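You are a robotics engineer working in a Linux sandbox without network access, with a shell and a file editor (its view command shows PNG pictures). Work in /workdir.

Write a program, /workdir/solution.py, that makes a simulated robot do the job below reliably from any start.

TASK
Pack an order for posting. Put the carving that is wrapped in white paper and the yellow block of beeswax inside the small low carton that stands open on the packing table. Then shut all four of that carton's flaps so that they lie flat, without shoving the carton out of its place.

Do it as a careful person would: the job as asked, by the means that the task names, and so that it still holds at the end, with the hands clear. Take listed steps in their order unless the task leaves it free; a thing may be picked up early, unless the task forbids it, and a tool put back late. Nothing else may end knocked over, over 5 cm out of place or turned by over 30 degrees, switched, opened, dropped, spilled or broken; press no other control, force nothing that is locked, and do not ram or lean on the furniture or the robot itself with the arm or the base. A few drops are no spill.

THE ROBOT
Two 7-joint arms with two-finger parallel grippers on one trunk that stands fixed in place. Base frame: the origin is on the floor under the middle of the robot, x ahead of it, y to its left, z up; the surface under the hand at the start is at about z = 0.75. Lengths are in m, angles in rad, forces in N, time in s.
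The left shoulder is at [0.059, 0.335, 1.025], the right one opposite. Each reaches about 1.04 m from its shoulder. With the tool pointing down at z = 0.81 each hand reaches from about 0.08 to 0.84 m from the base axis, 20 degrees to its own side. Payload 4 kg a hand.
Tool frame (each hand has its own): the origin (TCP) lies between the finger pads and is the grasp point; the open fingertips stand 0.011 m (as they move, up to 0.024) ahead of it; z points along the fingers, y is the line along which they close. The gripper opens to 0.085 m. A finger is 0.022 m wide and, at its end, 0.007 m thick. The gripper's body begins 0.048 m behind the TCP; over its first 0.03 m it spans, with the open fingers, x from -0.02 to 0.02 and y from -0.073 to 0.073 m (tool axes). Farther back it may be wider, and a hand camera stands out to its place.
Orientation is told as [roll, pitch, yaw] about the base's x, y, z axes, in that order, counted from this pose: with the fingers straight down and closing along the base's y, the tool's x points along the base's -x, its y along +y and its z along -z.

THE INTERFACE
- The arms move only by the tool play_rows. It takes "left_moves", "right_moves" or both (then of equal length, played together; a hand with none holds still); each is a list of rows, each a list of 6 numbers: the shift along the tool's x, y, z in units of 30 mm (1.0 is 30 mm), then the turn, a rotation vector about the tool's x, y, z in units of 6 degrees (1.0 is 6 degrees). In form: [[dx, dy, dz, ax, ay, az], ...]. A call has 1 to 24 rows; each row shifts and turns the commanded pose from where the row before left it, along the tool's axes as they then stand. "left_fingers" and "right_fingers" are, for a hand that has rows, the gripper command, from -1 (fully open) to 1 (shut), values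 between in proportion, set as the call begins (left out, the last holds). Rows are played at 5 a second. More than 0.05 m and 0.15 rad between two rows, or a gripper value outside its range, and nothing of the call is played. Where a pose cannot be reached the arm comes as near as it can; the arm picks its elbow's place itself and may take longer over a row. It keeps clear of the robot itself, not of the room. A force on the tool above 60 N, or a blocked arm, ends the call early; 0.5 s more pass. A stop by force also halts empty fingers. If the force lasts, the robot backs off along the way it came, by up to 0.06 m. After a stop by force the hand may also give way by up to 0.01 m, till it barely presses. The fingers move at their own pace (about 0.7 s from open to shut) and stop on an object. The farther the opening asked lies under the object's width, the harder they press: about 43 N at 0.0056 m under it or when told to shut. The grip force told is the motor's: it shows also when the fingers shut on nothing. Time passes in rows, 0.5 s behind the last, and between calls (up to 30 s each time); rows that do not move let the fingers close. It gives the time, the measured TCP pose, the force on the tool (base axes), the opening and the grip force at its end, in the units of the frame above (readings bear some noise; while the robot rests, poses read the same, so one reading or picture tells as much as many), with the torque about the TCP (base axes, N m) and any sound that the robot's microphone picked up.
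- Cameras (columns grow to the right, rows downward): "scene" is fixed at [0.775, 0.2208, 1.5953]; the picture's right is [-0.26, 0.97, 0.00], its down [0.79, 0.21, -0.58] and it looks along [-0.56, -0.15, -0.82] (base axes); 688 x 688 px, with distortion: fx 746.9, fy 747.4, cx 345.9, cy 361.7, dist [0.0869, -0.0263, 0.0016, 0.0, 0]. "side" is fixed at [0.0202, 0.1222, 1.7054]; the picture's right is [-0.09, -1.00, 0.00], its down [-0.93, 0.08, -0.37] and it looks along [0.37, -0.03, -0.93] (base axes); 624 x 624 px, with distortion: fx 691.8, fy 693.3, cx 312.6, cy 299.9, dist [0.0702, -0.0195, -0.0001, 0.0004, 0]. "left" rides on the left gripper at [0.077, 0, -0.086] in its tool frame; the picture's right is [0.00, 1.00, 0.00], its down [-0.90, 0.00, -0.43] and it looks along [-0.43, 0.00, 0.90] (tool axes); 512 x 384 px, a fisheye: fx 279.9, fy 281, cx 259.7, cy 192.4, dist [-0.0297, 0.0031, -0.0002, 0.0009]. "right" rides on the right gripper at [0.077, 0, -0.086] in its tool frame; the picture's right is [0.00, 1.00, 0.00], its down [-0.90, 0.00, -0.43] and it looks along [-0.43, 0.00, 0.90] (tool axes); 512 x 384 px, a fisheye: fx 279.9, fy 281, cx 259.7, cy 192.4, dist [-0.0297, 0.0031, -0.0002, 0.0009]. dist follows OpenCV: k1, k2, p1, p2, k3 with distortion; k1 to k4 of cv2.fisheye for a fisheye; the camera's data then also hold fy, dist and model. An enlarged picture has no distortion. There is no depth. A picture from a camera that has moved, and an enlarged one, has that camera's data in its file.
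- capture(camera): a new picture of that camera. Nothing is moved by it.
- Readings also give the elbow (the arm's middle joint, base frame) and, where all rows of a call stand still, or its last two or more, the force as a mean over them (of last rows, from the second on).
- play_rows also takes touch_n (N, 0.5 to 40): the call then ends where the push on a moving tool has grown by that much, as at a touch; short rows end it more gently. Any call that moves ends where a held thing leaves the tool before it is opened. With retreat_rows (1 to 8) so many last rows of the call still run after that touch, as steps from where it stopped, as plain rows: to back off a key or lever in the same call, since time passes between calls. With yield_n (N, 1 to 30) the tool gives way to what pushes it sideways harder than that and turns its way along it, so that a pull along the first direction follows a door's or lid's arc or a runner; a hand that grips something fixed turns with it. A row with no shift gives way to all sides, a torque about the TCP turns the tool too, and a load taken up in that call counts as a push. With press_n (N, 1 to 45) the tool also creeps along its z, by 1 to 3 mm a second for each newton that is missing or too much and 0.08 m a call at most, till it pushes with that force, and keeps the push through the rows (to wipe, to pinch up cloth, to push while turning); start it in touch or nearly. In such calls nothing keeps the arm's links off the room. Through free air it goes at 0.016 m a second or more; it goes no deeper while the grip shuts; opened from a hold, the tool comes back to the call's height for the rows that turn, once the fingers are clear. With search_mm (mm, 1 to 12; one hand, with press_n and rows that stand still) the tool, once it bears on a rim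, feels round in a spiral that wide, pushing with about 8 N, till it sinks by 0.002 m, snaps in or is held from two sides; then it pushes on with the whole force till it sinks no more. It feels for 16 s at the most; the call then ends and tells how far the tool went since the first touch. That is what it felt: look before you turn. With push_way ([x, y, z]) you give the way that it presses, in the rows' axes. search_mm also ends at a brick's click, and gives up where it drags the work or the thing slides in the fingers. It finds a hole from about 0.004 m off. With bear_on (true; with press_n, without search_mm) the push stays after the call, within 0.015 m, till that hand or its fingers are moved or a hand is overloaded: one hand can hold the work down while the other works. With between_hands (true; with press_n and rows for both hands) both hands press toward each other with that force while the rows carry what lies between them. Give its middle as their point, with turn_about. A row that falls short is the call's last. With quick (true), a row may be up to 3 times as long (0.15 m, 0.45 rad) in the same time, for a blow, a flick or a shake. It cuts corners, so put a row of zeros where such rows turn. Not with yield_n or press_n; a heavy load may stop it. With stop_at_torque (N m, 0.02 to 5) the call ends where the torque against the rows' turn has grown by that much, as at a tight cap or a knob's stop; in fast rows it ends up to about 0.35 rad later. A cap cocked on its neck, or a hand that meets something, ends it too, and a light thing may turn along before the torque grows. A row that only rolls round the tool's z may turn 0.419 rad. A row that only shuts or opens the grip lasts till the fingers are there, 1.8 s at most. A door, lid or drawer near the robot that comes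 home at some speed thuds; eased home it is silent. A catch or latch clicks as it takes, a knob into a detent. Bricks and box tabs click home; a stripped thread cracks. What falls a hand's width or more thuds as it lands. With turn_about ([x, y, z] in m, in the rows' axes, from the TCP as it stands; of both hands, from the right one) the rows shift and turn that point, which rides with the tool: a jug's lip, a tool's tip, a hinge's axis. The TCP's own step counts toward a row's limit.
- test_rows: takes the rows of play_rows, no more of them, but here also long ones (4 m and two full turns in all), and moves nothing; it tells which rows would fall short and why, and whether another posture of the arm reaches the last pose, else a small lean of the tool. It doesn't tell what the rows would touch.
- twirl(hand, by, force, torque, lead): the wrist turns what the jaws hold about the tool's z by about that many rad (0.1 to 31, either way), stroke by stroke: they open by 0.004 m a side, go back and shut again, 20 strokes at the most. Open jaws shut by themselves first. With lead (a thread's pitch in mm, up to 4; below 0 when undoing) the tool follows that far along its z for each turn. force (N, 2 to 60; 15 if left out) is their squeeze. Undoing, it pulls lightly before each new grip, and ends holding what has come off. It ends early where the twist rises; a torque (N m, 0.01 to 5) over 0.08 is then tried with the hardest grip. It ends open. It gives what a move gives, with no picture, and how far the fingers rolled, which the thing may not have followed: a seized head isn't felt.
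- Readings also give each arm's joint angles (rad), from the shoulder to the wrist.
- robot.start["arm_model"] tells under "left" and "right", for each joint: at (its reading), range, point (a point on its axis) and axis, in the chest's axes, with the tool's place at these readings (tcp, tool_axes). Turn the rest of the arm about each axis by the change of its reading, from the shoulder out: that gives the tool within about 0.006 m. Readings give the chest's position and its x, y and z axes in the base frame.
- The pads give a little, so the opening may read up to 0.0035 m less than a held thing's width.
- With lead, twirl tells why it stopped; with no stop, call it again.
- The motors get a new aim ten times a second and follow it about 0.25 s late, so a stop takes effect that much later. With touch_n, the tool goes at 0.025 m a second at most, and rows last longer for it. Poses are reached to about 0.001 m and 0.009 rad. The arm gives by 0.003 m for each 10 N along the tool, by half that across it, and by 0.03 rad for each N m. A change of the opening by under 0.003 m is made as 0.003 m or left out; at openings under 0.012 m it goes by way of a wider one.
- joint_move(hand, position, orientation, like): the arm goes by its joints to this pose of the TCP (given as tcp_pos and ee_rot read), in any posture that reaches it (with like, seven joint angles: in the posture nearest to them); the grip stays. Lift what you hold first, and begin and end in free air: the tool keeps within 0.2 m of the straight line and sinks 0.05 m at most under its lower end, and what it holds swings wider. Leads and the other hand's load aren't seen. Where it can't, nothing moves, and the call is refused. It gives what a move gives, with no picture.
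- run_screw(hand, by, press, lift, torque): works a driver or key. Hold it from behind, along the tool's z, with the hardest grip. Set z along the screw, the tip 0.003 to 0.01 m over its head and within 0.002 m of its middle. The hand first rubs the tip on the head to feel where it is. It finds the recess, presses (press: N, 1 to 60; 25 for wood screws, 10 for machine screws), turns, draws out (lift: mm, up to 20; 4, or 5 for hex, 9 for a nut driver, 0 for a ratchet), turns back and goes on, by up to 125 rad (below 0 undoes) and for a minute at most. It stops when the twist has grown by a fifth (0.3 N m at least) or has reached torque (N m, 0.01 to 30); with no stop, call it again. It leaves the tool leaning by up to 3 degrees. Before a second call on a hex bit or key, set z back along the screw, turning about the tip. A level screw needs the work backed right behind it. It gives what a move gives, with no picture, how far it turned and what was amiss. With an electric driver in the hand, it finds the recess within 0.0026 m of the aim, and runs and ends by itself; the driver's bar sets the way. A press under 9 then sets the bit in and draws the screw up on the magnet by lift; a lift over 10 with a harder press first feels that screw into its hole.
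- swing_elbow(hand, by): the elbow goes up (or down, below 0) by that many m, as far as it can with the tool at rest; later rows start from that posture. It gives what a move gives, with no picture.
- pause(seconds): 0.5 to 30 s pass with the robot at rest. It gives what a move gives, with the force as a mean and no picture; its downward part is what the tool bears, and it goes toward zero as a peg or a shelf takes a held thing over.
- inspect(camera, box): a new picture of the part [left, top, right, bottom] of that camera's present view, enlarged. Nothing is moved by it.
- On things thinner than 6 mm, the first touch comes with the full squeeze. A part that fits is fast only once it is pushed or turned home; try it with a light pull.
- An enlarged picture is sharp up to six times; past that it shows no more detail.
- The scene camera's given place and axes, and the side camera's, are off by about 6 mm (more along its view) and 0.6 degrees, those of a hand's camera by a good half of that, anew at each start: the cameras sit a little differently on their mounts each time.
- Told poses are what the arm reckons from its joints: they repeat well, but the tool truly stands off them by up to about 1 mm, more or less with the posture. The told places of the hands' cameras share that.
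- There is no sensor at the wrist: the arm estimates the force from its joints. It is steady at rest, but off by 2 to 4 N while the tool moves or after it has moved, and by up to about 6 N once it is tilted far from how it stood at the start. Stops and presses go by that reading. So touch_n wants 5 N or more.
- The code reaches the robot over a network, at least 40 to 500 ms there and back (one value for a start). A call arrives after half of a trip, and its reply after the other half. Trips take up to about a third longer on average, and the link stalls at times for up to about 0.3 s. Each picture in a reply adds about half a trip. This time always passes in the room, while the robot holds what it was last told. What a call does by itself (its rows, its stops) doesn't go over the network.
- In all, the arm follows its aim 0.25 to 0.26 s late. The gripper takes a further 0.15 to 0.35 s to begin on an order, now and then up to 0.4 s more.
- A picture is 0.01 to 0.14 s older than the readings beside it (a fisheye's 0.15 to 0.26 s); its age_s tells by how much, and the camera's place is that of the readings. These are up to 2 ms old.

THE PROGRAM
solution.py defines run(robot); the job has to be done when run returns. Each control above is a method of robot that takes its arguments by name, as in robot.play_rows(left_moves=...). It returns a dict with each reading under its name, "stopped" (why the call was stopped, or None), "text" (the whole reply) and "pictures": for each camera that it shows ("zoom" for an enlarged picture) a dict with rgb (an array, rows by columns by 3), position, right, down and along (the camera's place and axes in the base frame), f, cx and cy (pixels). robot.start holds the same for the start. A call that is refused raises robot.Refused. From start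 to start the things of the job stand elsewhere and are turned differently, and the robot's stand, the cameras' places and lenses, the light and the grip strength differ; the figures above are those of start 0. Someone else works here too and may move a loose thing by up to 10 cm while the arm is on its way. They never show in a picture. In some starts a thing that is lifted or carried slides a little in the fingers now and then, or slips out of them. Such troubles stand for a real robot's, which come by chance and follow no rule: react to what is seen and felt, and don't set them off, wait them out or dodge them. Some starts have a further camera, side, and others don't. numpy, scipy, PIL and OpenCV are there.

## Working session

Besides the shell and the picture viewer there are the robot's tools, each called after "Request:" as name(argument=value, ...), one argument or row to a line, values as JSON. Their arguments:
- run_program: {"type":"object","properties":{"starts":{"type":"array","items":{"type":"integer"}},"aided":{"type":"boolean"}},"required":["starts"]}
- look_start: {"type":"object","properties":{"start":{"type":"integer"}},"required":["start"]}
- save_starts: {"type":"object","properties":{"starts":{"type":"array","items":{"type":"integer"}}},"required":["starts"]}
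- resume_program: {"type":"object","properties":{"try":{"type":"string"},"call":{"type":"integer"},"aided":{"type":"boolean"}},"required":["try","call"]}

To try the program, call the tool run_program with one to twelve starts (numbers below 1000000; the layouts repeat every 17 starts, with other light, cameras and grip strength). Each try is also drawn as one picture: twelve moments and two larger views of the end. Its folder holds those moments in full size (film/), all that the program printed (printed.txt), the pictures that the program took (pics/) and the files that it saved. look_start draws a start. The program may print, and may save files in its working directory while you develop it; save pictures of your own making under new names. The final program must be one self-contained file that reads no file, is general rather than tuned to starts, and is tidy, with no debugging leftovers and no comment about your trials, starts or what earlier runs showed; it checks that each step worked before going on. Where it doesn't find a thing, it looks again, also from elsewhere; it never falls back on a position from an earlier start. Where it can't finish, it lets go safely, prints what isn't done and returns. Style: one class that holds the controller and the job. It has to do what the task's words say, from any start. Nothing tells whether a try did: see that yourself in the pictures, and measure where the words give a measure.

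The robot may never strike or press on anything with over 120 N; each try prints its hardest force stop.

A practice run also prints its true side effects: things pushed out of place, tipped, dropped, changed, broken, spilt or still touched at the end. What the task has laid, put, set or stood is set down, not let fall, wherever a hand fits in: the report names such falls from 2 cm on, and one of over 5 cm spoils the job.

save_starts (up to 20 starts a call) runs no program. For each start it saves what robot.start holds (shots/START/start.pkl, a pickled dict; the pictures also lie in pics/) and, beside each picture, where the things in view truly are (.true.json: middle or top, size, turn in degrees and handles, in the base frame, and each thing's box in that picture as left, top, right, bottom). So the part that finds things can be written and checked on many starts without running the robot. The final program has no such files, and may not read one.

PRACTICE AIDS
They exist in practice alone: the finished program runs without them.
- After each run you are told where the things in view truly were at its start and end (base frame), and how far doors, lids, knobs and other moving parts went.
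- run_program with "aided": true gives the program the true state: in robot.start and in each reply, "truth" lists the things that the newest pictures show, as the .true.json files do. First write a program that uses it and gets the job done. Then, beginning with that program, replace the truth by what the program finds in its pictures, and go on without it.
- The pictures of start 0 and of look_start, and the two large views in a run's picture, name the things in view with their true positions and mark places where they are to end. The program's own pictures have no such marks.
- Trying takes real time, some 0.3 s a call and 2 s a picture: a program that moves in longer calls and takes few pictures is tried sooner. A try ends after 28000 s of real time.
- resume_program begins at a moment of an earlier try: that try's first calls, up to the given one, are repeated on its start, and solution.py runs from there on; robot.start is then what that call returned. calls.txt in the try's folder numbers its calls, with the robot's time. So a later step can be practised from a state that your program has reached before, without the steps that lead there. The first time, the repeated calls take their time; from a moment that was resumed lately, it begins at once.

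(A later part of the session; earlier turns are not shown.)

```bash
cd /workdir; wc -l dev/core.py; sed -n 1,330p dev/core.py
```

```text
852 dev/core.py
"""Packs the beeswax and the wrapped carving into the low carton, then folds its four flaps shut.

The wax goes in crosswise and is slid to one end; the carving (the parcel) goes in lengthwise beside it.
Things are found by their outlines: a coarse search over the table, then a fit of box models to the edges.
"""
import cv2
import numpy as np

UP = np.array([0.0, 0.0, 1.0])
TABLE = 0.75

# A state is [x, y, z of the underside, yaw], followed by pitch and roll or, for the carton, by four flap angles.
SIZE = {'wax': np.array([0.0795, 0.05, 0.026]), 'parcel': np.array([0.1175, 0.0475, 0.031]),
        'carton': np.array([0.19, 0.10, 0.066])}
ROUNDING = {'wax': 0.003, 'parcel': 0.003, 'carton': 0.0}
CARD = 0.004
FLOOR = TABLE + 0.003
INNER_END = 0.092
FLAP_LENGTH = 0.048
FLAP_OPEN = np.radians(110)
# For each flap, the short ones first: the way it faces, its hinge's offset and height, and half its width.
FLAPS = [(0.0, 0.095, 0.068, 0.045), (np.pi, 0.095, 0.068, 0.045),
         (-np.pi / 2, 0.05, 0.073, 0.09), (np.pi / 2, 0.05, 0.073, 0.09)]

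# The rectangle that each thing shows from above: half length, half width, height, and a clear step of its cue.
TOP_VIEW = {'wax': (0.04, 0.025, 0.02, 0.5), 'parcel': (0.058, 0.0235, 0.029, 0.08),
            'carton': (0.111, 0.066, 0.115, 0.3)}
FAINT_STEP = {'wax': 0.08, 'parcel': 0.04, 'carton': 0.08}
CELL = 0.004
FAINT_FIT, GOOD_FIT, SURE_FIT = 0.45, 0.6, 0.8
# How far a camera's shift and turn may be off: all of them, or only its place along its view.
WHOLE_MOUNT = np.array([0.003, 0.003, 0.005, 0.005, 0.005, 0.005])
DEPTH_ONLY = np.array([0, 0, 0.003, 0, 0, 0])

SIDE = {'left': 1, 'right': -1}
HANGING = np.diag([-1.0, 1.0, -1.0])
ELBOW_UP = [-0.55, 0.25, 0.0, 1.45, 0.0, 1.45, 0.0]
WRIST = 0.31
FULL_OPENING = 0.085
SHUT_TIP = 0.024
CARRY = 0.945
# How far the fingertips reach down a thing's sides, and the lowest TCP at which the knuckles clear the carton.
GRIP_DEPTH = {'wax': 0.021, 'parcel': 0.017}
LOWEST = {'wax': 0.783, 'parcel': 0.803}


# ---- geometry

def wrap(angle, period=2 * np.pi):
    return (angle + period / 2) % period - period / 2


def unit(angle):
    return np.array([np.cos(angle), np.sin(angle), 0.0])


def flat(point):
    return np.array([point[0], point[1], 0.0])


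def turn(vector):
    return cv2.Rodrigues(np.array(vector, float))[0]


def tool_axes(yaw, lean):
    return turn(lean) @ turn(yaw * UP) @ HANGING


def from_shoulder(hand, point):
    return point[:3] - np.array([0.06, 0.33 * SIDE[hand], 1.025])


def bearing(hand, point):
    return np.arctan2(*from_shoulder(hand, point)[1::-1])


def least_lean(hand, point, back=0.0):
    """The smallest tilt that lets the wrist reach, with the TCP `back` behind the point on the tool's axis."""
    wrist = from_shoulder(hand, point + (WRIST + back) * UP)
    distance = np.hypot(*wrist[:2])
    # Nearer in, the elbow would fold up fully, or the upper arm would swing back past the upright.
    nearest = np.sqrt(max(0.255 ** 2 - wrist[2] ** 2, 0.335 ** 2 - (wrist[2] - 0.42) ** 2))
    excess = distance - np.clip(distance, nearest, np.sqrt(0.715 ** 2 - wrist[2] ** 2))
    return np.cross(flat(wrist) / distance, UP) * np.arcsin(np.clip(excess / (WRIST + back), -0.6, 0.6))


def thing_boxes(kind, state):
    """A thing as a list of boxes: (middle, axes as columns, half sizes)."""
    half = SIZE[kind] / 2
    if kind != 'carton':
        rolled = turn([state[5], 0, 0])
        axes = turn(state[3] * UP) @ turn([0, state[4], 0]) @ rolled
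        return [(state[:3] + abs(rolled[2]) @ half * UP, axes, half - ROUNDING[kind])]
    boxes = [(state[:3], turn(state[3] * UP), np.r_[half[:2] - CARD, CARD / 2])]
    for number, (facing, offset, height, width) in enumerate(FLAPS):
        wall = turn((state[3] + facing) * UP)
        flap = wall @ turn([0, state[4 + number] - np.pi, 0])
        hinge = state[:3] + offset * wall[:, 0] + height * UP
        wall_half = np.array([CARD / 2, width + 0.001 if number > 1 else half[1], (height - CARD / 2) / 2])
        flap_half = np.array([FLAP_LENGTH / 2 + CARD / 4, width, CARD / 2])
        boxes += [(state[:3] + wall @ [offset - CARD / 2, 0, wall_half[2]], wall, wall_half),
                  (hinge + flap[:, 0] * (FLAP_LENGTH - flap_half[0]), flap, flap_half)]
    return boxes


def extent(kind, state, way):
    """How long the wax or the parcel is in a direction."""
    return abs(way @ thing_boxes(kind, state)[0][1]) @ SIZE[kind]


def gripper_boxes(tcp, axes, opening):
    """The hand as boxes: its body and, on each side, the fingertip and the knuckle."""
    tip = np.interp(opening, [0, 0.05, 0.07, FULL_OPENING], [SHUT_TIP, 0.021, 0.016, 0.011])
    spans = [((-0.035, 0.035), (-0.04, 0.04), (-0.14, -0.048))]
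    for side in (-1, 1):
        spans += [((-0.013, 0.013), side * (opening / 2 + np.array([-0.002, 0.012])), (tip - 0.04, tip + 0.002)),
                  ((-0.021, 0.021), side * (opening / 2 + np.array([-0.004, 0.036])), (-0.1, tip - 0.035))]
    return [(tcp + axes @ np.mean(span, axis=1), axes, np.ptp(span, axis=1) / 2) for span in spans]


def box_points(boxes, numbers, places):
    middles, axes, _ = map(np.array, zip(*boxes))
    return middles[numbers] + np.einsum('nij,nj->ni', axes[numbers], places)


def clearance(tcp, yaw, boxes):
    """The gap that fingers, knuckles and camera keep from the boxes while the open hand comes down to tcp."""
    lattice = np.stack(np.meshgrid(*[np.linspace(-1, 1, 13)] * 3), -1).reshape(-1, 3)
    points = np.concatenate([middle + lattice * half @ axes.T for middle, axes, half in boxes])
    x, y, z = ((points - tcp) @ tool_axes(yaw, np.zeros(3))).T
    parts = [(0.0, 0.012, 0.048, 0.02), (0.0, 0.021, 0.073, -0.02), (0.025, 0.075, 0.03, -0.06)]
    return min(np.max([abs(x - middle) - thick, abs(y) - wide, z - low], axis=0).min()
               for middle, thick, wide, low in parts)


def hidden(eye, points, boxes, depth=1.0):
    """Which sight lines from the eye meet a box before they have gone `depth` times as far as their points."""
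    hit = np.zeros(points.shape[:-1], bool)
    for middle, axes, half in boxes:
        origin, way = (eye - middle) @ axes, (points - eye) @ axes + 1e-12
        a, b = (-half - origin) / way, (half - origin) / way
        hit |= np.maximum(np.minimum(a, b).max(-1), 0) < np.minimum(np.maximum(a, b).min(-1), depth)
    return hit


# ---- vision

def make_view(picture, mount, blockers):
    """A picture balanced on the white table. For each thing it marks the pixels of that thing's colour and
    holds a cue that is higher on the thing than around it."""
    rgb = cv2.GaussianBlur(picture['rgb'].astype(np.float32), (0, 0), 0.8)
    pixels = rgb[::4, ::4].reshape(-1, 3)
    pale = pixels.min(1)
    rgb /= np.maximum(np.median(pixels[pale >= np.percentile(pale, 80)], axis=0), 1)
    red, green, blue = cv2.split(rgb)
    brown = (red - blue) / (red + blue + 0.08)
    yellow = (green - blue) / (green + blue + 0.08) + (red + green) / 2 - blue
    colours = {'wax': yellow > 0.5, 'parcel': (brown < 0.11) & (blue > 0.12), 'carton': brown > 0.15}
    colours = {kind: cv2.dilate(mask.astype(np.float32), np.ones((3, 3))) for kind, mask in colours.items()}
    cues = {'wax': yellow, 'parcel': np.log(blue + 0.1), 'carton': np.clip(brown, 0, 0.5)}
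    axes = np.array([picture['right'], picture['down'], picture['along']]).T
    return dict(picture, rgb=rgb, colours=colours, cues=cues, axes=axes, eye=np.array(picture['position']),
                mount=mount, blockers=blockers)


def project(view, points):
    """The pixels of points. The view's mount is its camera's small shift and turn from the told pose."""
    local = ((points - view['eye']) @ view['axes'] - view['mount'][:3]) @ turn(view['mount'][3:])
    xy = local[..., :2] / np.maximum(local[..., 2:], 1e-3)
    r = np.maximum(np.linalg.norm(xy, axis=-1, keepdims=True), 1e-9)
    k = view.get('dist', np.zeros(5))
    if view.get('model') == 'fisheye':
        ray = np.arctan(r)
        xy = xy / r * ray * np.polyval([k[3], k[2], k[1], k[0], 1], ray ** 2)
    else:
        r2, skew = np.minimum(r, 1) ** 2, np.array([k[3], k[2]])
        xy = xy * (np.polyval([k[4], k[1], k[0], 1], r2) + 2 * np.clip(xy, -1, 1) @ skew[:, None]) + r2 * skew
    return xy * [view['f'], view.get('fy', view['f'])] + [view['cx'], view['cy']]


def sample(image, pixels):
    return cv2.remap(image, pixels.astype(np.float32), None, cv2.INTER_LINEAR, borderMode=cv2.BORDER_REPLICATE)


def in_sight(view, points, pixels):
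    inside = np.all((pixels > 4) & (pixels < np.array(view['rgb'].shape[1::-1]) - 5), axis=-1)
    return inside & ~hidden(view['eye'], points, view['blockers'])


def outline(view, kind, boxes):
    """Points on the rims that the boxes show in a view: for each its box, its place in that box, the way out."""
    found = []
    for number, (middle, axes, half) in enumerate(boxes):
        eye = (view['eye'] - middle) @ axes
        for along in np.flatnonzero(half > CARD):
            across = [(along + 1) % 3, (along + 2) % 3]
            for signs in ((1, 1), (1, -1), (-1, 1), (-1, -1)):
                if np.sum(signs * eye[across] > half[across]) == 1:
                    places = np.zeros((int(half[along] / 0.002), 3))
                    places[:, along] = np.linspace(0.002 - half[along], half[along] - 0.002, len(places))
                    places[:, across] = signs * half[across]
                    out = np.cross(places[0] - eye, np.eye(3)[along])
                    out *= np.sign(out @ places[0]) / np.linalg.norm(out)
                    found.append((np.full(len(places), number), places + ROUNDING[kind] * out,
                                  np.tile(axes @ out, (len(places), 1))))
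    return map(np.concatenate, zip(*found))


def find_edges(view, kind, state, span):
    """Looks for the picture's edge up to `span` pixels to either side of each visible point of the outline."""
    boxes = thing_boxes(kind, state)
    numbers, places, outs = outline(view, kind, boxes)
    points = box_points(boxes, numbers, places)
    beyond = points + outs * np.linalg.norm(points - view['eye'], axis=1, keepdims=True) / view['f'] * [[[0.3]], [[3]]]
    pixels = project(view, points)
    keep = in_sight(view, points, pixels) & ~hidden(view['eye'], beyond, boxes, np.inf).any(0)
    if not keep.any():
        return None
    pixels, normals = pixels[keep], (project(view, beyond[1]) - pixels)[keep]
    normals /= np.linalg.norm(normals, axis=1, keepdims=True)
    offsets = np.arange(-span - 2, span + 2.1, 0.5)
    lines = pixels[:, None] + offsets[:, None] * normals[:, None]
    colour, cue = sample(view['rgb'], lines), sample(view['cues'][kind], lines)
    drop = (cue[:, :-8] - cue[:, 8:]) / FAINT_STEP[kind] * sample(view['colours'][kind], lines)[:, :-8]
    sharp = np.linalg.norm(colour[:, 3:-5] - colour[:, 5:-3], axis=2) * np.clip(drop, 0, 1)
    offsets = offsets[4:-4]
    best = np.argmax(sharp * np.exp(-0.5 * (offsets / span) ** 2), axis=1)
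    weights = sharp ** 2 * (abs(offsets - offsets[best, None]) < 1.6) + 1e-12
    gaps = weights @ offsets / weights.sum(1)
    return dict(view=view, numbers=numbers[keep], places=places[keep], normals=normals, gaps=gaps,
                targets=pixels + gaps[:, None] * normals, trust=np.clip(drop[np.arange(len(best)), best] - 0.5, 0, 1))


def match(view, kind, state, play=0.002):
    """The share of the thing's visible outline that lies on an edge of the picture, within that play."""
    slack = max(2, play * view['f'] / np.linalg.norm(state[:3] - view['eye']))
    edges = find_edges(view, kind, state, np.ceil(slack) + 2)
    return float(edges['trust'] @ (abs(edges['gaps']) < slack) / max(len(edges['gaps']), 35)) if edges else 0.0


def fit(views, kind, state, spread, mount_spread=DEPTH_ONLY, spans=(14, 9, 5, 3)):
    """Moves the state, and the views' common mount, till the outline lies on the edges; gives (share, state, mount).

    The spreads tell how far each number may be off; one with no spread stays as it is."""
    guess, scale = np.r_[state, views[0]['mount']], np.r_[spread, mount_spread]
    free = np.diag(scale)[:, scale > 0]
    change = np.zeros(free.shape[1])

    def misses(values, found):
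        boxes = thing_boxes(kind, values[:-6])
        pixels = [project(dict(e['view'], mount=values[-6:]), box_points(boxes, e['numbers'], e['places'])) for e in found]
        return np.concatenate([np.sum((p - e['targets']) * e['normals'], axis=1) for p, e in zip(pixels, found)])

    for span in spans:
        now = guess + free @ change
        found = list(filter(None, [find_edges(dict(view, mount=now[-6:]), kind, now[:-6], span) for view in views]))
        if not found:
            break
        trust, miss = np.concatenate([e['trust'] for e in found]), misses(now, found)
        slopes = np.array([misses(now + 0.01 * way, found) - miss for way in free.T]).T / 0.01
        step = np.zeros(len(change))
        for width in (span, span / 2, span / 4, span / 4):
            weighted = slopes.T * 0.3 * trust / (1 + ((miss + slopes @ step) / width) ** 2) ** 2
            step = -np.linalg.solve(weighted @ slopes + np.eye(len(change)), weighted @ miss + change)
        change += step
    state, mount = np.split(guess + free @ change, [len(state)])
    return min(match(dict(view, mount=mount), kind, state) for view in views), state, mount


def best(*results):
    return max(results, key=lambda result: result[0])


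def refit(view, kind, state):
    """The share of the outline that fits, and the state, of a thing that lies about there."""
    return fit([view], kind, state, np.r_[0.02, 0.02, 0, 0.2, 0.15 * (state[4:] > 1)])[:2]


def read_flaps(view, state, least=50):
    """The carton's state with each flap at the angle that fits best, if that is clearly better than the old one."""
    def score(trial):
        return match(view, 'carton', trial, 0.008) + match(view, 'carton', trial, 0.004) / 2

    for number in range(4, 8):
        trials = [np.r_[state[:number], angle, state[number + 1:]] for angle in np.radians([0, *range(least, 181, 5)])]
        _, state = best((score(state) + 0.06, state), *[(score(trial), trial) for trial in trials])
    return state


def ground_slopes(views, kind, grid):
    """How the thing's cue falls and rises over the grid, as the views agree on it; each step counts up to 1."""
    height, contrast = TOP_VIEW[kind][2:]
    points, total, count = grid + height * UP, 0, 0
    for view in views:
        pixels = project(view, points)
        seen = in_sight(view, points, pixels)[..., None]
        slope = np.stack(np.gradient(cv2.GaussianBlur(sample(view['cues'][kind], pixels), (0, 0), 1)), -1)
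        steep = np.linalg.norm(slope, axis=-1, keepdims=True) + 1e-9
        near = cv2.dilate(sample(view['colours'][kind], pixels), np.ones((3, 3)))[..., None]
        total, count = total + slope / steep * np.tanh(2.5 * steep / contrast) * near * seen, count + seen
    return total / np.maximum(count, max(1, len(views) / 2))


def table_grid(middle, reach):
    steps = [np.arange(m - e, m + e, CELL) for m, e in zip(middle, reach)]
    return np.stack(np.meshgrid(*steps, [TABLE], indexing='ij'), -1)[:, :, 0]


def search(views, kind, middle=(0.49, 0.0), reach=(0.35, 0.72)):
    """The places in a region that look most like the thing, as (share of the outline that fits, state), best first."""
    grid, yaws = table_grid(middle, reach), np.radians(np.arange(0, 180, 10))
    slope = ground_slopes(views, kind, grid)
    steep = np.linalg.norm(slope, axis=-1) + 1e-9
    cells = np.ceil(np.hypot(*TOP_VIEW[kind][:2]) / CELL) + 1
    x, y = np.mgrid[-cells:cells + 1, -cells:cells + 1] * CELL
    scores = np.zeros((len(yaws),) + steep.shape)
    for score, yaw in zip(scores, yaws):
        for side in range(4):
            (c, s, _), (depth, span) = unit(yaw + side * np.pi / 2), np.roll(TOP_VIEW[kind][:2], side)
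            line = np.maximum(1 - abs(c * x + s * y - depth) / CELL, 0) * (abs(c * y - s * x) < 0.9 * span)
            facing = (np.maximum(slope @ [-c, -s] / steep, 0) ** 8 * steep).astype(np.float32)
            score += np.sqrt(abs(cv2.filter2D(facing, -1, line / line.sum(), borderType=cv2.BORDER_CONSTANT)))
    found = []
    for _ in range(4):
        k, i, j = np.unravel_index(np.argmax(scores), scores.shape)
        score = (scores[k, i, j] / 4) ** 2
        scores[:, np.linalg.norm(grid - grid[i, j], axis=-1) < 0.03] = 0
        state = np.r_[grid[i, j], yaws[k], [FLAP_OPEN] * 4 if kind == 'carton' else [0, 0]]
        fits = sorted((refit(view, kind, state) for view in views), key=lambda result: -result[0])
        found.append((score * np.mean([share for share, _ in fits[:3]]), *fits[0]))
```

```bash
cd /workdir; sed -n 330,860p dev/core.py
```

```text
        found.append((score * np.mean([share for share, _ in fits[:3]]), *fits[0]))
    return [result[1:] for result in sorted(found, key=lambda result: -result[0])]


class Packer:
    """The controller and the job."""

    def __init__(self, robot):
        self.robot = robot
        self.reading = robot.start
        self.aim = {hand: self.pose(hand) for hand in SIDE}
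        self.mounts = {}
        self.where = {}
        self.hand = 'left'
        self.overview = []
        self.held = None
        self.blocked = []
        self.to_do = ['put the beeswax into the carton', 'put the carving into the carton', 'shut the flaps']

    # ---- moving

    def pose(self, hand):
        """The measured TCP as (position, yaw, lean)."""
        roll, pitch, yaw = self.reading[hand + '_ee_rot']
        frame = turn(yaw * UP) @ turn([0, pitch, 0]) @ turn([roll, 0, 0])
        lean = np.cross(UP, frame[:, 2]) / np.sinc(np.arccos(min(frame[2, 2], 1)) / np.pi)
        ahead = turn(-lean) @ frame[:, 0]
        return np.array(self.reading[hand + '_tcp_pos']), np.arctan2(ahead[1], ahead[0]), lean

    def opening(self):
        return self.reading[self.hand + '_width']

    def twist(self, point, yaw):
        """The angle that the last joint would have at this pose."""
        position, old_yaw, _ = self.pose(self.hand)
        turned = yaw - old_yaw - bearing(self.hand, point) + bearing(self.hand, position)
        return wrap(self.reading[self.hand + '_joint angles'][6] - SIDE[self.hand] * turned)

    def easy_yaw(self, point, yaw):
        """Of a yaw and its opposite, the one that keeps the last joint farther from its limits."""
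        return min((yaw, yaw + np.pi), key=lambda option: abs(self.twist(point, option)))

    def move(self, points, yaw=None, lean=None, step=0.04, **options):
        """Takes the working hand through the points in straight lines; tells whether it got to the last."""
        hand, rows = self.hand, []
        here, here_yaw, here_lean = self.aim[hand]
        turning = 0 if yaw is None else wrap(yaw - here_yaw)
        if abs(turning) > 0.3:
            turning = (bearing(hand, points[0]) - bearing(hand, here)
                       - SIDE[hand] * (self.twist(points[0], yaw) - self.reading[hand + '_joint angles'][6]))
            turning += wrap(yaw - here_yaw - turning)
        for point in points:
            tilting = (least_lean(hand, point) if lean is None else lean) - here_lean
            count = int(max(np.linalg.norm(point - here) / step, (abs(turning) + np.linalg.norm(tilting)) / 0.14)) + 1
            axes = [tool_axes(here_yaw + t * turning, here_lean + t * tilting) for t in np.linspace(0, 1, count + 1)]
            rows += [np.r_[(point - here) @ a / count / 0.03, cv2.Rodrigues(a.T @ b)[0].ravel() / np.radians(6)].tolist()
                     for a, b in zip(axes, axes[1:])]
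            here, here_yaw, here_lean, turning = point, here_yaw + turning, here_lean + tilting, 0
        rows.append([0.0] * 6)
        for first in range(0, len(rows), 24):
            self.reading = self.robot.play_rows(**{hand + '_moves': rows[first:first + 24]}, **options)
            if self.reading['stopped']:
                break
        position, yaw, lean = self.pose(hand)
        errors = position - here, wrap(yaw - here_yaw), lean - here_lean
        arrived = not self.reading['stopped'] and np.linalg.norm(errors[0]) < 0.004 and np.linalg.norm(np.r_[errors[1:]]) < 0.03
        # Rows add to the commanded pose, which is not told: follow it, drawn toward what is measured.
        pull = 0.4 if arrived and 'press_n' not in options else 1
        self.aim[hand] = tuple(aim + pull * error for aim, error in zip((here, here_yaw, here_lean), errors))
        return arrived

    def grip(self, opening):
        command = 1 - 2 * min(opening, FULL_OPENING) / FULL_OPENING
        self.reading = self.robot.play_rows(**{self.hand + '_moves': [[0.0] * 6], self.hand + '_fingers': command})

    def rise(self):
        position = self.aim[self.hand][0]
        return position[2] > CARRY - 0.005 or self.move([flat(position) + CARRY * UP])

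    def hover(self, point, yaw, height):
        """Points the tool at a place on the table from this height, leaning in where the arm is too short."""
        target = flat(point) + 0.8 * UP
        lean = least_lean(self.hand, target, height - 0.8)
        self.rise()
        return self.move([target + turn(lean) @ UP * (height - 0.8)], yaw, lean)

    def park(self, by_joints=False):
        """Takes the working hand out to its own side; by joints, it also gets its elbow up."""
        side = SIDE[self.hand]
        place, yaw = [0.42, 0.55 * side, 1.1], wrap(np.pi + 0.55 * side)
        self.rise()
        if by_joints:
            try:
                self.reading = self.robot.joint_move(hand=self.hand, position=place, orientation=[0.0, 0.0, yaw],
                                                     like=ELBOW_UP)
                self.aim[self.hand] = self.pose(self.hand)
                return
            except self.robot.Refused:
                pass
        self.move([np.array(place)], yaw)

    def use(self, hand):
        if self.hand != hand:
            self.park()
        self.hand = hand

    def reaches(self, hand, state, lean):
        return np.linalg.norm(least_lean(hand, flat(state) + 0.86 * UP)) <= lean

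    def nearest_hand(self, state):
        return min(SIDE, key=lambda hand: np.linalg.norm(from_shoulder(hand, state)))

    # ---- looking

    def view_of(self, camera, picture):
        blockers = []
        if camera in SIDE:
            position, yaw, lean = self.pose(camera)
            blockers = gripper_boxes(position, tool_axes(yaw, lean), self.reading[camera + '_width'])
        return make_view(picture, self.mounts.get(camera, np.zeros(6)), blockers)

    def capture(self, camera):
        reply = self.robot.capture(camera=camera)
        return self.view_of(camera, reply['pictures'][camera])

    def look(self, kind):
        """A new view from the working hand, which knows what may hide this thing."""
        view = self.capture(self.hand)
        if kind != 'carton':
            view['blockers'] += thing_boxes('carton', self.where['carton'])
        elif self.held:
            view['blockers'] += [(middle, axes, half + 0.008) for middle, axes, half in thing_boxes(*self.in_hand())]
        return view

    def recognise(self, kind, view):
        """Seeks the thing in a close view, where it was and near there; tells how well it fits its old place."""
        old = self.where[kind]
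        share, state = refit(view, kind, old)
        if share < SURE_FIT and kind == 'carton':
            share, state = best((share, state), refit(view, kind, read_flaps(view, old)))
        if share < SURE_FIT:
            share, state = best((share, state), search([view], kind, old[:2], (0.22, 0.22))[0])
        if share < SURE_FIT and kind != 'carton':
            on_edge = refit(view, kind, np.r_[state[:5], np.pi / 2])
            share, state = on_edge if on_edge[0] > SURE_FIT else (share, state)
        if share > FAINT_FIT:
            self.where[kind] = state
        return share if np.linalg.norm(state[:2] - old[:2]) < 0.03 else 0.0

    def sure(self, kind, share):
        """Whether a fit leaves no doubt. On the table, other things can look much like the parcel."""
        return share > (GOOD_FIT if self.in_carton(kind) else SURE_FIT)

    def inspect(self, kind):
        """Looks at a thing from right above it, if need be also from its side; gives the best (share, state)."""
        seen = []
        for angle in (0, 0, np.pi / 2):
            state = self.where[kind]
            self.hover(state, self.easy_yaw(state, state[3] + angle), 1.0 if kind == 'carton' else 0.96)
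            seen.append((self.recognise(kind, self.look(kind)), self.where[kind]))
            if self.sure(kind, seen[-1][0]):
                break
        share, self.where[kind] = best(*seen)
        return share, self.where[kind]

    def survey(self, ahead, aside):
        """New views of the whole table: from each free hand, then from the fixed cameras."""
        views = []
        for hand in [self.hand] if self.held else SIDE:
            self.use(hand)
            self.rise()
            self.move([np.array([ahead, aside * SIDE[hand], 1.1])], np.pi)
            views.append(self.capture(hand))
        self.park()
        return views + [self.capture(camera) for camera in self.robot.start['pictures'] if camera not in SIDE]

    def locate(self, kind):
        """Finds a thing from close by. If it is not surely there, searches the table from several places."""
        hand, seen = self.hand, [self.inspect(kind)]
        if self.sure(kind, seen[0][0]):
            return
        for ahead, aside in ((0.5, 0.25), (0.4, 0.1), (0.55, 0.4)):
            for _, self.where[kind] in search(self.survey(ahead, aside), kind)[:2]:
                self.use(hand if self.held else self.nearest_hand(self.where[kind]))
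                seen.append(self.inspect(kind))
                if self.sure(kind, seen[-1][0]):
                    break
            self.use(hand)
            share, self.where[kind] = best(*seen)
            if share > GOOD_FIT:
                return
        raise RuntimeError(f'the {kind} was not found')

    def measure_carton(self):
        """Finds the carton. A hand's first two views of it, from opposite sides, also tell how its camera sits."""
        if self.hand in self.mounts:
            return self.locate('carton')
        state, views = self.where['carton'], []
        for side in (-1, 1):
            self.hover(state, bearing(self.hand, state) + side * np.pi / 2, 1.0)
            views.append(self.look('carton'))
        self.recognise('carton', views[-1])
        place, flaps = np.split(self.where['carton'], [4])
        untouched = abs(flaps - FLAP_OPEN) < 0.35
        share, state, mount = fit(views, 'carton', np.r_[place, np.where(untouched, FLAP_OPEN, flaps)],
                                  np.r_[0.02, 0.02, 0, 0.2, np.where(untouched, 0.03, 0.15)], WHOLE_MOUNT)
        if share > GOOD_FIT:
            self.where['carton'], self.mounts[self.hand] = state, mount
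        else:
            self.locate('carton')

    def in_carton(self, kind):
        carton = self.where['carton']
        offset = (self.where[kind][:3] - carton[:3]) @ turn(carton[3] * UP)
        return bool(np.all(abs(offset[:2]) < SIZE['carton'][:2] / 2 - 0.015))

    def in_hand(self):
        """The held thing's kind, and its state by the way it was gripped."""
        kind, shift, drop = self.held
        position, yaw, _ = self.pose(self.hand)
        return kind, np.r_[position + shift * unit(yaw) - drop * UP, yaw, 0, 0]

    # ---- picking and placing

    def choose_grasp(self, kind):
        """The best way to grip a thing across its width, as (shift along it, yaw); None if the hand has no room."""
        state, options = self.where[kind], []
        others = [box for other in self.where if other != kind for box in thing_boxes(other, self.where[other])]
        for yaw in (state[3], state[3] + np.pi):
            for shift in np.array([0, -0.1, 0.1, -0.2, 0.2]) * SIZE[kind][0]:
                tcp = flat(state) - shift * unit(yaw) + self.grip_height(kind) * UP
                gap, twist = clearance(tcp, yaw, others), abs(self.twist(tcp, yaw))
                tried = any(np.linalg.norm(tcp - place) < 0.03 and abs(wrap(yaw - old)) < 1
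                            for place, old in self.blocked)
                if gap > 0.002 and twist < 2.9 and not tried:
                    options.append((60 * abs(shift) + 0.1 * twist - 150 * min(gap, 0.015), shift, yaw))
        return min(options)[1:] if options else None

    def grip_height(self, kind):
        return self.where[kind][2] + SIZE[kind][2] - GRIP_DEPTH[kind] + 0.021

    def drag_clear(self, kind):
        """Slides a thing toward free room with the shut fingers on its top. If it stands on edge, it is laid over."""
        state = self.where[kind]
        way = flat(self.free_spot(kind, state[:2], (0.05, 0.05)) - state[:4])
        yaw = state[3] - np.copysign(np.pi / 2, way @ unit(state[3] + np.pi / 2))
        way = 0.05 * (-unit(yaw) if state[5] > 1 else unit(np.arctan2(way[1], way[0])))
        top = TABLE + extent(kind, state, UP) + SHUT_TIP
        self.grip(0)
        self.move([flat(state) + CARRY * UP], yaw + np.pi * (abs(self.twist(state, yaw)) > 2.9))
        self.move([flat(state) + (top - 0.002) * UP], touch_n=8)
        if self.pose(self.hand)[0][2] < top + 0.006:
            self.move([self.aim[self.hand][0]], press_n=8)
            self.move([self.aim[self.hand][0] + way], step=0.005, press_n=8)
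            self.where[kind] = np.r_[state[:3] + way, state[3], 0, 0]
        self.blocked.clear()
        self.rise()

    def pick(self, kind):
        """Grips a thing that has just been found and lifts it; tells whether it is held."""
        grasp = self.choose_grasp(kind)
        if grasp is None or self.where[kind][5] > 1:
            self.drag_clear(kind)
            return False
        (shift, yaw), old, width = grasp, self.where[kind], SIZE[kind][1]
        place = flat(old) - shift * unit(yaw)
        self.grip(width + 0.024)
        if not self.move([place + CARRY * UP], yaw):
            return False
        if self.move([place + 0.84 * UP], touch_n=10):
            if self.recognise(kind, self.look(kind)) < GOOD_FIT:
                return False
            state = self.where[kind]
            if np.linalg.norm(state[:2] - old[:2]) > 0.012 or abs(wrap(state[3] - yaw, np.pi)) > 0.15:
                return False
            yaw += wrap(state[3] - yaw, np.pi)
            place = flat(state) - shift * unit(yaw)
            if self.move([place + 0.83 * UP, place + self.grip_height(kind) * UP], yaw, touch_n=10):
                self.grip(0)
                if abs(self.opening() - width) > 0.008:
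                    self.grip(width + 0.024)
                    return False
                self.held = kind, shift, self.grip_height(kind) - state[2]
                self.rise()
                return self.holding()
        self.blocked.append((place + self.grip_height(kind) * UP, yaw))
        return False

    def holding(self):
        """Whether the hand still holds its thing. One that has slipped out will be sought under the hand."""
        if self.held:
            kind, state = self.in_hand()
            if 'left the tool' in str(self.reading['stopped']) or self.opening() < SIZE[kind][1] - 0.008:
                self.where[kind] = np.r_[state[:2], TABLE, state[3:]]
                self.held = None
                self.grip(min(self.opening() + 0.01, SIZE[kind][1] + 0.007))
                self.rise()
        return bool(self.held)

    def set_down(self, ground, lowest):
        """Lowers the held thing onto the ground under it and lets go, unless it is stopped well above it."""
        kind, _, drop = self.held
        place, height = flat(self.aim[self.hand][0]), max(ground + drop + 0.001, lowest)
        for _ in range(2):
            self.move([place + height * UP], touch_n=10)
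            if not self.holding():
                return
            if self.pose(self.hand)[0][2] < max(ground + drop + 0.015, lowest + 0.003):
                self.where[kind] = np.r_[self.in_hand()[1][:2], ground, self.aim[self.hand][1], 0, 0]
                self.held = None
                self.grip(self.opening() + 0.007)
                break
            self.move([place + (self.pose(self.hand)[0][2] + 0.008) * UP])
        self.rise()

    def set_aside(self, place):
        self.rise()
        self.move([flat(place) + CARRY * UP], self.easy_yaw(place, place[3]))
        if self.holding():
            self.set_down(TABLE, TABLE)

    def free_spot(self, kind, middle=(0.44, 0.0), reach=(0.04, 0.2)):
        """The barest place and yaw in a region of the white table, in easy reach and away from the other things."""
        grid, light, count = table_grid(middle, np.add(reach, 25 * CELL)), 0, 1e-6
        for view in self.overview:
            pixels = project(view, grid)
            seen = in_sight(view, grid, pixels)
            light, count = light + np.minimum(sample(view['rgb'], pixels)[..., 2], 0.8) * seen, count + seen
        cost = 2 * abs(grid[..., 0] - 0.44) - cv2.GaussianBlur(light / count, (0, 0), 12)
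        for other in set(self.where) - {kind}:
            distance = np.linalg.norm(grid - self.where[other][:3], axis=-1)
            cost += 10 * np.maximum(SIZE[other][0] / 2 + 0.13 - distance, 0)
        grid, cost = grid[25:-25, 25:-25], cost[25:-25, 25:-25]
        return np.r_[grid[np.unravel_index(np.argmin(cost), cost.shape)], 0]

    def wax_in_carton(self):
        """The way toward the wax's end of the carton, and along it the wax's middle and its inner face."""
        carton, wax = self.where['carton'], self.where['wax']
        middle = (wax[:3] - carton[:3]) @ unit(carton[3])
        along = np.copysign(1, middle) * unit(carton[3])
        return along, abs(middle), abs(middle) - extent('wax', wax, along) / 2

    def berth(self, kind):
        """Where a thing is to be set down in the carton: the place, its yaw and the height of the ground there."""
        carton = self.where['carton']
        if kind == 'wax':
            along = unit(carton[3]) * np.copysign(1, -from_shoulder(self.hand, carton) @ unit(carton[3]))
            return flat(carton) + 0.027 * along, carton[3] + np.pi / 2, FLOOR
        along, middle, face = self.wax_in_carton()
        if INNER_END + face > SIZE['parcel'][0] + 0.005:
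            return flat(carton) + (face - INNER_END) / 2 * along, carton[3], FLOOR
        return flat(carton) + min(middle, 0.026) * along, carton[3], FLOOR + SIZE['wax'][2]

    def put_in(self, kind):
        """Carries the held thing over the carton, checks on both from there, and lowers it in."""
        for _ in range(3):
            place, yaw, _ = self.berth(kind)
            yaw = self.easy_yaw(place, yaw)
            arrived = self.move([place - self.held[1] * unit(yaw) + CARRY * UP], yaw)
            if not self.holding() or not arrived:
                return
            view = self.look('carton')
            share, carton = refit(view, 'carton', self.where['carton'])
            if share > GOOD_FIT and np.linalg.norm(carton[:2] - self.where['carton'][:2]) < 0.008:
                break
            self.locate('carton')
            if not self.holding():
                return
        if min(self.where['carton'][4:]) < np.radians(95):
            return
        self.where['carton'][:4] = (self.where['carton'][:4] + carton[:4]) / 2
        self.measure_grip(dict(view, blockers=view['blockers'][:-1]))
        place, wanted, ground = self.berth(kind)
        self.move([place - self.held[1] * unit(yaw) + 0.915 * UP], yaw + wrap(wanted - yaw, np.pi))
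        if self.holding():
            self.set_down(ground, LOWEST[kind])

    def measure_grip(self, view):
        """Sees whether the held thing has slid in the fingers."""
        kind, state = self.in_hand()
        share, state, _ = fit([view], kind, state, [0.006, 0.006, 0.006, 0.02, 0.05, 0], np.zeros(6), (24, 14, 9, 5, 3))
        if share > GOOD_FIT:
            position, yaw, _ = self.pose(self.hand)
            sag = abs(state[4]) * SIZE[kind][0] / 2
            self.held = kind, (state[:3] - position) @ unit(yaw), position[2] - state[2] + sag

    def pack(self, kind):
        """Gets a thing into the carton. Where no hand reaches both, one lays it down for the other."""
        for _ in range(10):
            state, carton = self.where[kind], self.where['carton']
            inside = self.in_carton(kind)
            if not inside:
                self.use(min(SIDE, key=lambda hand: (not self.reaches(hand, state, 0.12), not self.reaches(hand, carton, 0.03),
                                                     np.linalg.norm(from_shoulder(hand, state)))))
            hand = self.hand
            direct = self.reaches(hand, carton, 0.03)
            if direct and not inside:
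                self.measure_carton()
                self.spread_flaps()
            self.locate(kind)
            if self.in_carton(kind):
                return
            if not self.reaches(hand, self.where[kind], 0.2) or not self.pick(kind):
                continue
            if direct:
                self.put_in(kind)
            if self.holding():
                self.set_aside(self.where[kind] if direct else self.free_spot(kind))
            if self.held:
                break
        raise RuntimeError(f'the {kind} could not be got into the carton')

    def make_room(self):
        """Slides the wax to its end of the carton with the shut fingers. If it lies askew, it stays to be stacked on."""
        for _ in range(2):
            along, _, face = self.wax_in_carton()
            carton = self.where['carton']
            if face > 0.033 or abs(wrap(self.where['wax'][3] - carton[3], np.pi)) < 1.1:
                return
            start, low = flat(carton) + (face - 0.017) * along, (FLOOR + 0.016 + SHUT_TIP) * UP
            self.grip(0)
            self.move([start + CARRY * UP], self.easy_yaw(start, carton[3] + np.pi / 2))
            self.move([start + 0.86 * UP])
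            if self.move([start + low], touch_n=10):
                self.move([flat(carton) + 0.029 * along + low], step=0.005)
                self.move([flat(carton) + 0.02 * along + low])
                self.where['wax'][:2] += (0.038 - face) * along[:2]
            self.rise()
            self.locate('wax')

    # ---- flaps

    def by_flap(self, number, out, up):
        """The TCP at which the near side of the shut fingers' tip is so far outside of a flap's hinge and above it."""
        carton, (facing, offset, height, _) = self.where['carton'], FLAPS[number]
        finger = 0.011 if number < 2 else 0.007
        return carton[:3] + (offset + out + finger) * unit(carton[3] + facing) + (height + up + SHUT_TIP) * UP

    def spread_flaps(self):
        """Pushes back any flap that leans over the opening."""
        carton = self.where['carton']
        for number in np.flatnonzero(carton[4:] < np.radians(95)):
            self.grip(0)
            self.move([self.by_flap(number, -0.06, 0.09)], self.easy_yaw(carton, carton[3]))
            if self.move([self.by_flap(number, -0.06, 0.015)], touch_n=10):
                self.move([self.by_flap(number, -0.025, 0.025), self.by_flap(number, -0.01, 0.03)], step=0.008)
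            self.rise()
            carton[4 + number] = FLAP_OPEN

    def fold(self, number):
        """Swings a flap over with the shut fingers and presses it down; tells whether it was felt to lie flat."""
        carton = self.where['carton']
        start = np.clip(np.degrees(carton[4 + number]) + 20, 130 if number < 2 else 160, 180)
        rising, falling = np.radians(np.arange(start, 89, -10)), np.radians(np.arange(80, 9, -10))
        arc = [(0.002 - 0.049 * np.cos(a), 0.049 * np.sin(a) - 0.014) for a in rising]
        arc += [(0.002 * np.sin(a) - 0.036 * np.cos(a), 0.036 * np.sin(a) + 0.002 * np.cos(a)) for a in falling]
        out, up = arc[0][0] + 0.008, arc[0][1] - 0.004
        self.rise()
        self.move([self.by_flap(number, out, 0.09)], self.easy_yaw(carton, carton[3]))
        self.move([self.by_flap(number, out, up)], touch_n=10)
        if self.pose(self.hand)[0][2] > self.by_flap(number, out, up + 0.008)[2]:
            return False
        self.move([self.by_flap(number, *point) for point in arc], step=0.012)
        self.move([self.by_flap(number, -0.036, -0.004)], step=0.004, touch_n=8)
        height = self.pose(self.hand)[0][2] - self.by_flap(number, -0.036, 0)[2]
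        carton[4 + number] = 0
        return -0.002 < height < 0.006

    def shut_flaps(self):
        """Folds the short flaps, then the long ones, and looks after each pair whether they are down."""
        if not self.reaches(self.hand, self.where['carton'], 0):
            self.use(self.nearest_hand(self.where['carton']))
        self.grip(0)
        self.measure_carton()
        for pair in ((0, 1), (2, 3)):
            up = pair
            for _ in range(3):
                unsure = [number for number in up if not self.fold(number)]
                carton = self.where['carton']
                self.hover(carton, None, 1.0)
                view = self.look('carton')
                share, state, _ = fit([view], 'carton', read_flaps(view, carton, 95), [0.01, 0.01, 0, 0.1] + [0.3] * 4)
                if share > GOOD_FIT:
                    self.where['carton'] = state
                seen_up = [number for number in pair if self.where['carton'][4 + number] > 0.45]
                up = sorted({*unsure, *seen_up})
                if not up:
                    break
            if seen_up or up and pair == (2, 3):
                raise RuntimeError('a flap does not lie flat')

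    # ---- the job

    def do_job(self):
        self.overview = [self.view_of(camera, picture) for camera, picture in self.robot.start['pictures'].items()]
        for hand in SIDE:
            self.hand = hand
            self.park(by_joints=True)
        self.overview += [self.capture(hand) for hand in SIDE]
        self.where = {kind: search(self.overview, kind)[0][1] for kind in SIZE}
        self.hand = self.nearest_hand(self.where['carton'])
        self.pack('wax')
        self.make_room()
        self.to_do.pop(0)
        self.pack('parcel')
        self.to_do.pop(0)
        self.shut_flaps()
        self.to_do.pop(0)

    def run(self):
        try:
            self.do_job()
        except (RuntimeError, self.robot.Refused) as trouble:
            print(f'Stopped: {trouble}. Not done: {"; ".join(self.to_do)}.')
            if self.holding():
                self.set_aside(self.where[self.held[0]])
        else:
            print('The beeswax and the carving are in the carton, and its four flaps are shut.')
        self.park()


def run(robot):
    Packer(robot).run()
```

```bash
cd /workdir; cat dev/wrap.py; echo ------; cat dev/scen_base.py; echo -----; cat dev/brief.py; ls runs | tail -5
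```

```text
import pickle, time, traceback
exec(open('/workdir/dev/core.py').read())
NAMES={'wax':'beeswax block','parcel':'carving wrapped in paper','carton':'flat table carton'}
_out=open('notes.txt','w'); LOG=[]; TRUTH={}
np.set_printoptions(precision=1,suppress=True,linewidth=170)
def note(*a): _out.write(' '.join(map(str,a))+'\n'); _out.flush()
def tstate(kind):
    t=TRUTH.get(NAMES[kind])
    if not t: return None
    s=[t['centre'][0],t['centre'][1],t['foot_top_z'][0],np.radians(t['yaw'])]+([] if kind=='carton' else [np.radians(t['tilt']),0])
    if kind=='carton': s+=list(np.radians([TRUTH.get('flat table carton %s flap'%k,{'now':110})['now'] for k in('second short','first short','front long','back long')]))
    return np.array(s)
def err(kind,s):
    t=tstate(kind)
    if t is None: return str(np.round(s,3).tolist())
    return f'err {(s-t)[:3]*1000} {np.degrees(wrap(s[3]-t[3],np.pi)):.1f} tilt {np.degrees(t[4])*(kind!='carton'):.0f}'+(f' flaps {np.degrees(s[4:]).round()} true {np.degrees(t[4:])}' if kind=='carton' else '')
class Proxy:
    def __init__(s,r): s.r=r; s.start=r.start; s.Refused=r.Refused; s.n=0; s.t=0; s.see(r.start)
    def see(s,o):
        for t in o.get('truth') or []:
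            if 'top' not in t: TRUTH[t['name']]=t
        s.t=o.get('t',s.t)
    def __getattr__(s,n):
        def f(**k):
            o=getattr(s.r,n)(**k); s.n+=1; s.see(o); return o
        return f
class Dev(Packer):
    depth=0
    def say(s,*a): note('%3d %5.1f'%(s.robot.n,s.robot.t),' '*s.depth,*a)
    def view_of(s,camera,picture):
        v=Packer.view_of(s,camera,picture)
        LOG.append(dict(tag=s.stack[-1] if s.stack else 'start',cam=camera,pic=picture,truth=dict(TRUTH),read={k:x for k,x in s.reading.items() if k not in('pictures','truth','text','arm_model')},mount=v['mount'],where={k:x.copy() for k,x in s.where.items()},held=s.held))
        v['n']=len(LOG)-1; return v
    def move(s,points,*a,**k):
        ok=Packer.move(s,points,*a,**k)
        if not ok: s.say('MOVE short',np.round(points[-1],3).tolist(),(s.pose(s.hand)[0]-points[-1])*1000,str(s.reading['stopped'])[:40],s.reading[s.hand+'_force'],'' if s.reading['stopped'] else (s.reading[s.hand+'_joint angles'],[l for l in s.reading['text'].split('\n') if not l.startswith(('t:','left_','right_','chest','left joints','right joints'))]))
        return ok
    stack=[]
def traced(name,extra=None):
    def f(s,*a,**k):
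        s.stack.append(name+''.join('_'+x for x in a if isinstance(x,str))); s.depth+=1
        try: r=getattr(Packer,name)(s,*a,**k)
        finally: s.depth-=1; s.stack.pop()
        s.say(name,[x for x in a if isinstance(x,(str,int))],s.hand,'->',r,extra(s,*a) if extra else ''); return r
    setattr(Dev,name,f)
traced('recognise',lambda s,k,v:f"#{v['n']} share {match(v,k,s.where[k]):.2f} {err(k,s.where[k])}")
traced('measure_carton',lambda s:f"{err('carton',s.where['carton'])} mount {s.mounts.get(s.hand,np.zeros(6))*1000}")
traced('measure_grip',lambda s,v:f"#{v['n']} held {np.array(s.held[1:])*1000} {err(*s.in_hand())} carton {match(v,'carton',s.where['carton']):.2f} {err('carton',s.where['carton'])}")
traced('pick',lambda s,k:f"{s.held} w {s.opening()} q {s.reading[s.hand+'_joint angles']}")
traced('fold',lambda s,n:f"h {(s.pose(s.hand)[0]-s.by_flap(n,-0.036,0))[2]*1000:.1f}")
traced('make_room',lambda s:np.array(s.wax_in_carton()[1:])*1000)
traced('shut_flaps',lambda s:err('carton',s.where['carton']))
for n in('locate','choose_grasp','put_in','set_down','set_aside','drag_clear','free_spot'): traced(n)
def run(robot):
    d=Dev(Proxy(robot))
    try: JOB(d)
    except Exception: print(traceback.format_exc()[-700:])
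    finally: pickle.dump(LOG,open('log.pkl','wb'))
def JOB(d): d.run()
------
exec(open('/workdir/dev/wrap.py').read())
def prep(d):
    d.overview=[d.view_of(c,p) for c,p in d.robot.start['pictures'].items()]
    for h in SIDE: d.hand=h; d.park(by_joints=True)
    for k in SIZE: d.where[k]=tstate(k); d.where[k][2]=TABLE
def take(d,kind,hand):
    d.use(hand)
    for _ in range(4):
        d.locate(kind)
        if d.pick(kind): return
def drop(d,xy,yaw,z,roll=0,pitch=0):
    p=np.r_[xy,0]; yaw=d.easy_yaw(p,yaw)
    d.move([p+CARRY*UP],yaw); lean=unit(yaw)*roll+unit(yaw+np.pi/2)*pitch if roll or pitch else None
    if lean is not None: d.move([p+CARRY*UP],yaw,lean)
    d.move([p+z*UP],yaw,lean,touch_n=10); d.grip(0.058); d.held=None; d.move([p+CARRY*UP],yaw,lean); d.move([p+CARRY*UP])
def fresh(d):
    d.park(); r=d.robot; st=dict(d.reading); st['pictures']={c:r.capture(camera=c)['pictures'][c] for c in ('scene','left','right')}
    r.start=st; note('==== fresh',{k:(TRUTH[n]['centre'],TRUTH[n]['yaw'],TRUTH[n]['tilt']) for k,n in NAMES.items()})
    return Dev(r)
def layout():
    c=TRUTH['flat table carton']['centre']
    return min({4:(.418,.026),5:(.403,.198),6:(.433,.053),7:(.363,.021),8:(.405,-.035),9:(.373,-.079),10:(.368,-.104),11:(.497,-.128),12:(.575,-.206),14:(.414,.066),16:(.4,.033)}.items(),key=lambda kv:np.hypot(kv[1][0]-c[0],kv[1][1]-c[1]))[0]
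def beside(d,x,y):
    c=d.where['carton']; return (c[:3]+turn(c[3]*UP)@[x,y,0])[:2]
-----
import sys,re
for d in sys.argv[1:]:
    t=open(d+'/notes.txt').read().split('\n'); out=[]
    for l in t:
        m=re.search(r"recognise \['(\w)\w+'\] \w+ -> ([\d.]+) #(\d+) share ([\d.]+) err \[(.*?)\] (\S+)",l)
        if m:
            e=[float(x) for x in m[5].split()]; out.append(f"{m[1]}{'' if float(m[2])>0.8 else '!'+m[3]}:{m[4][1:] if m[4]<'1' else '1'}/{(e[0]**2+e[1]**2)**.5:.0f}")
        elif 'MOVE' in l: out.append('<'+re.sub(r'\s+',' ',l)[:95]+'>') if 'hand): the force' not in l else out.append('T')
        elif ' fold ' in l: out.append('f'+l.split('h ')[-1]+('' if 'True' in l else '!'))
        elif ' pick ' in l: out.append('PICK'+('' if '-> True' in l else '!')+' q1='+re.search(r'q \[(.*?),',l)[1][:5])
        elif 'make_room' in l: out.append('room'+re.sub(r'\s+',' ',l.split('None')[-1]))
        elif 'measure_grip' in l: out.append('grip'+re.sub(r'\s+',' ',re.search(r'err \[.*?\]',l)[0][3:]))
        elif '====' in l: out=[l[11:]+chr(10)]
        elif re.search('set_aside|drag_clear|free_spot',l): out.append(l.split()[2])
    print(d[5:],' '.join(out))
014_start41
015_start27
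015_start31
015_start33
015_start41
```

```bash
cd /workdir; cp dev/wrap.py solution.py; ls runs | head -50
```

```text
002_start0
003_start0
004_start0
005_start1
006_start1
006_start2
006_start3
006_start4
006_start5
006_start6
007_start1
007_start12
007_start13
007_start15
008_start15
008_start8
009_start10
009_start7
009_start8
009_start9
010_start11
011_start14
011_start16
011_start21
011_start22
011_start23
011_start29
012_start21
013_start24
013_start38
013_start46
014_start26
014_start31
014_start33
014_start41
015_start27
015_start31
015_start33
015_start41
```

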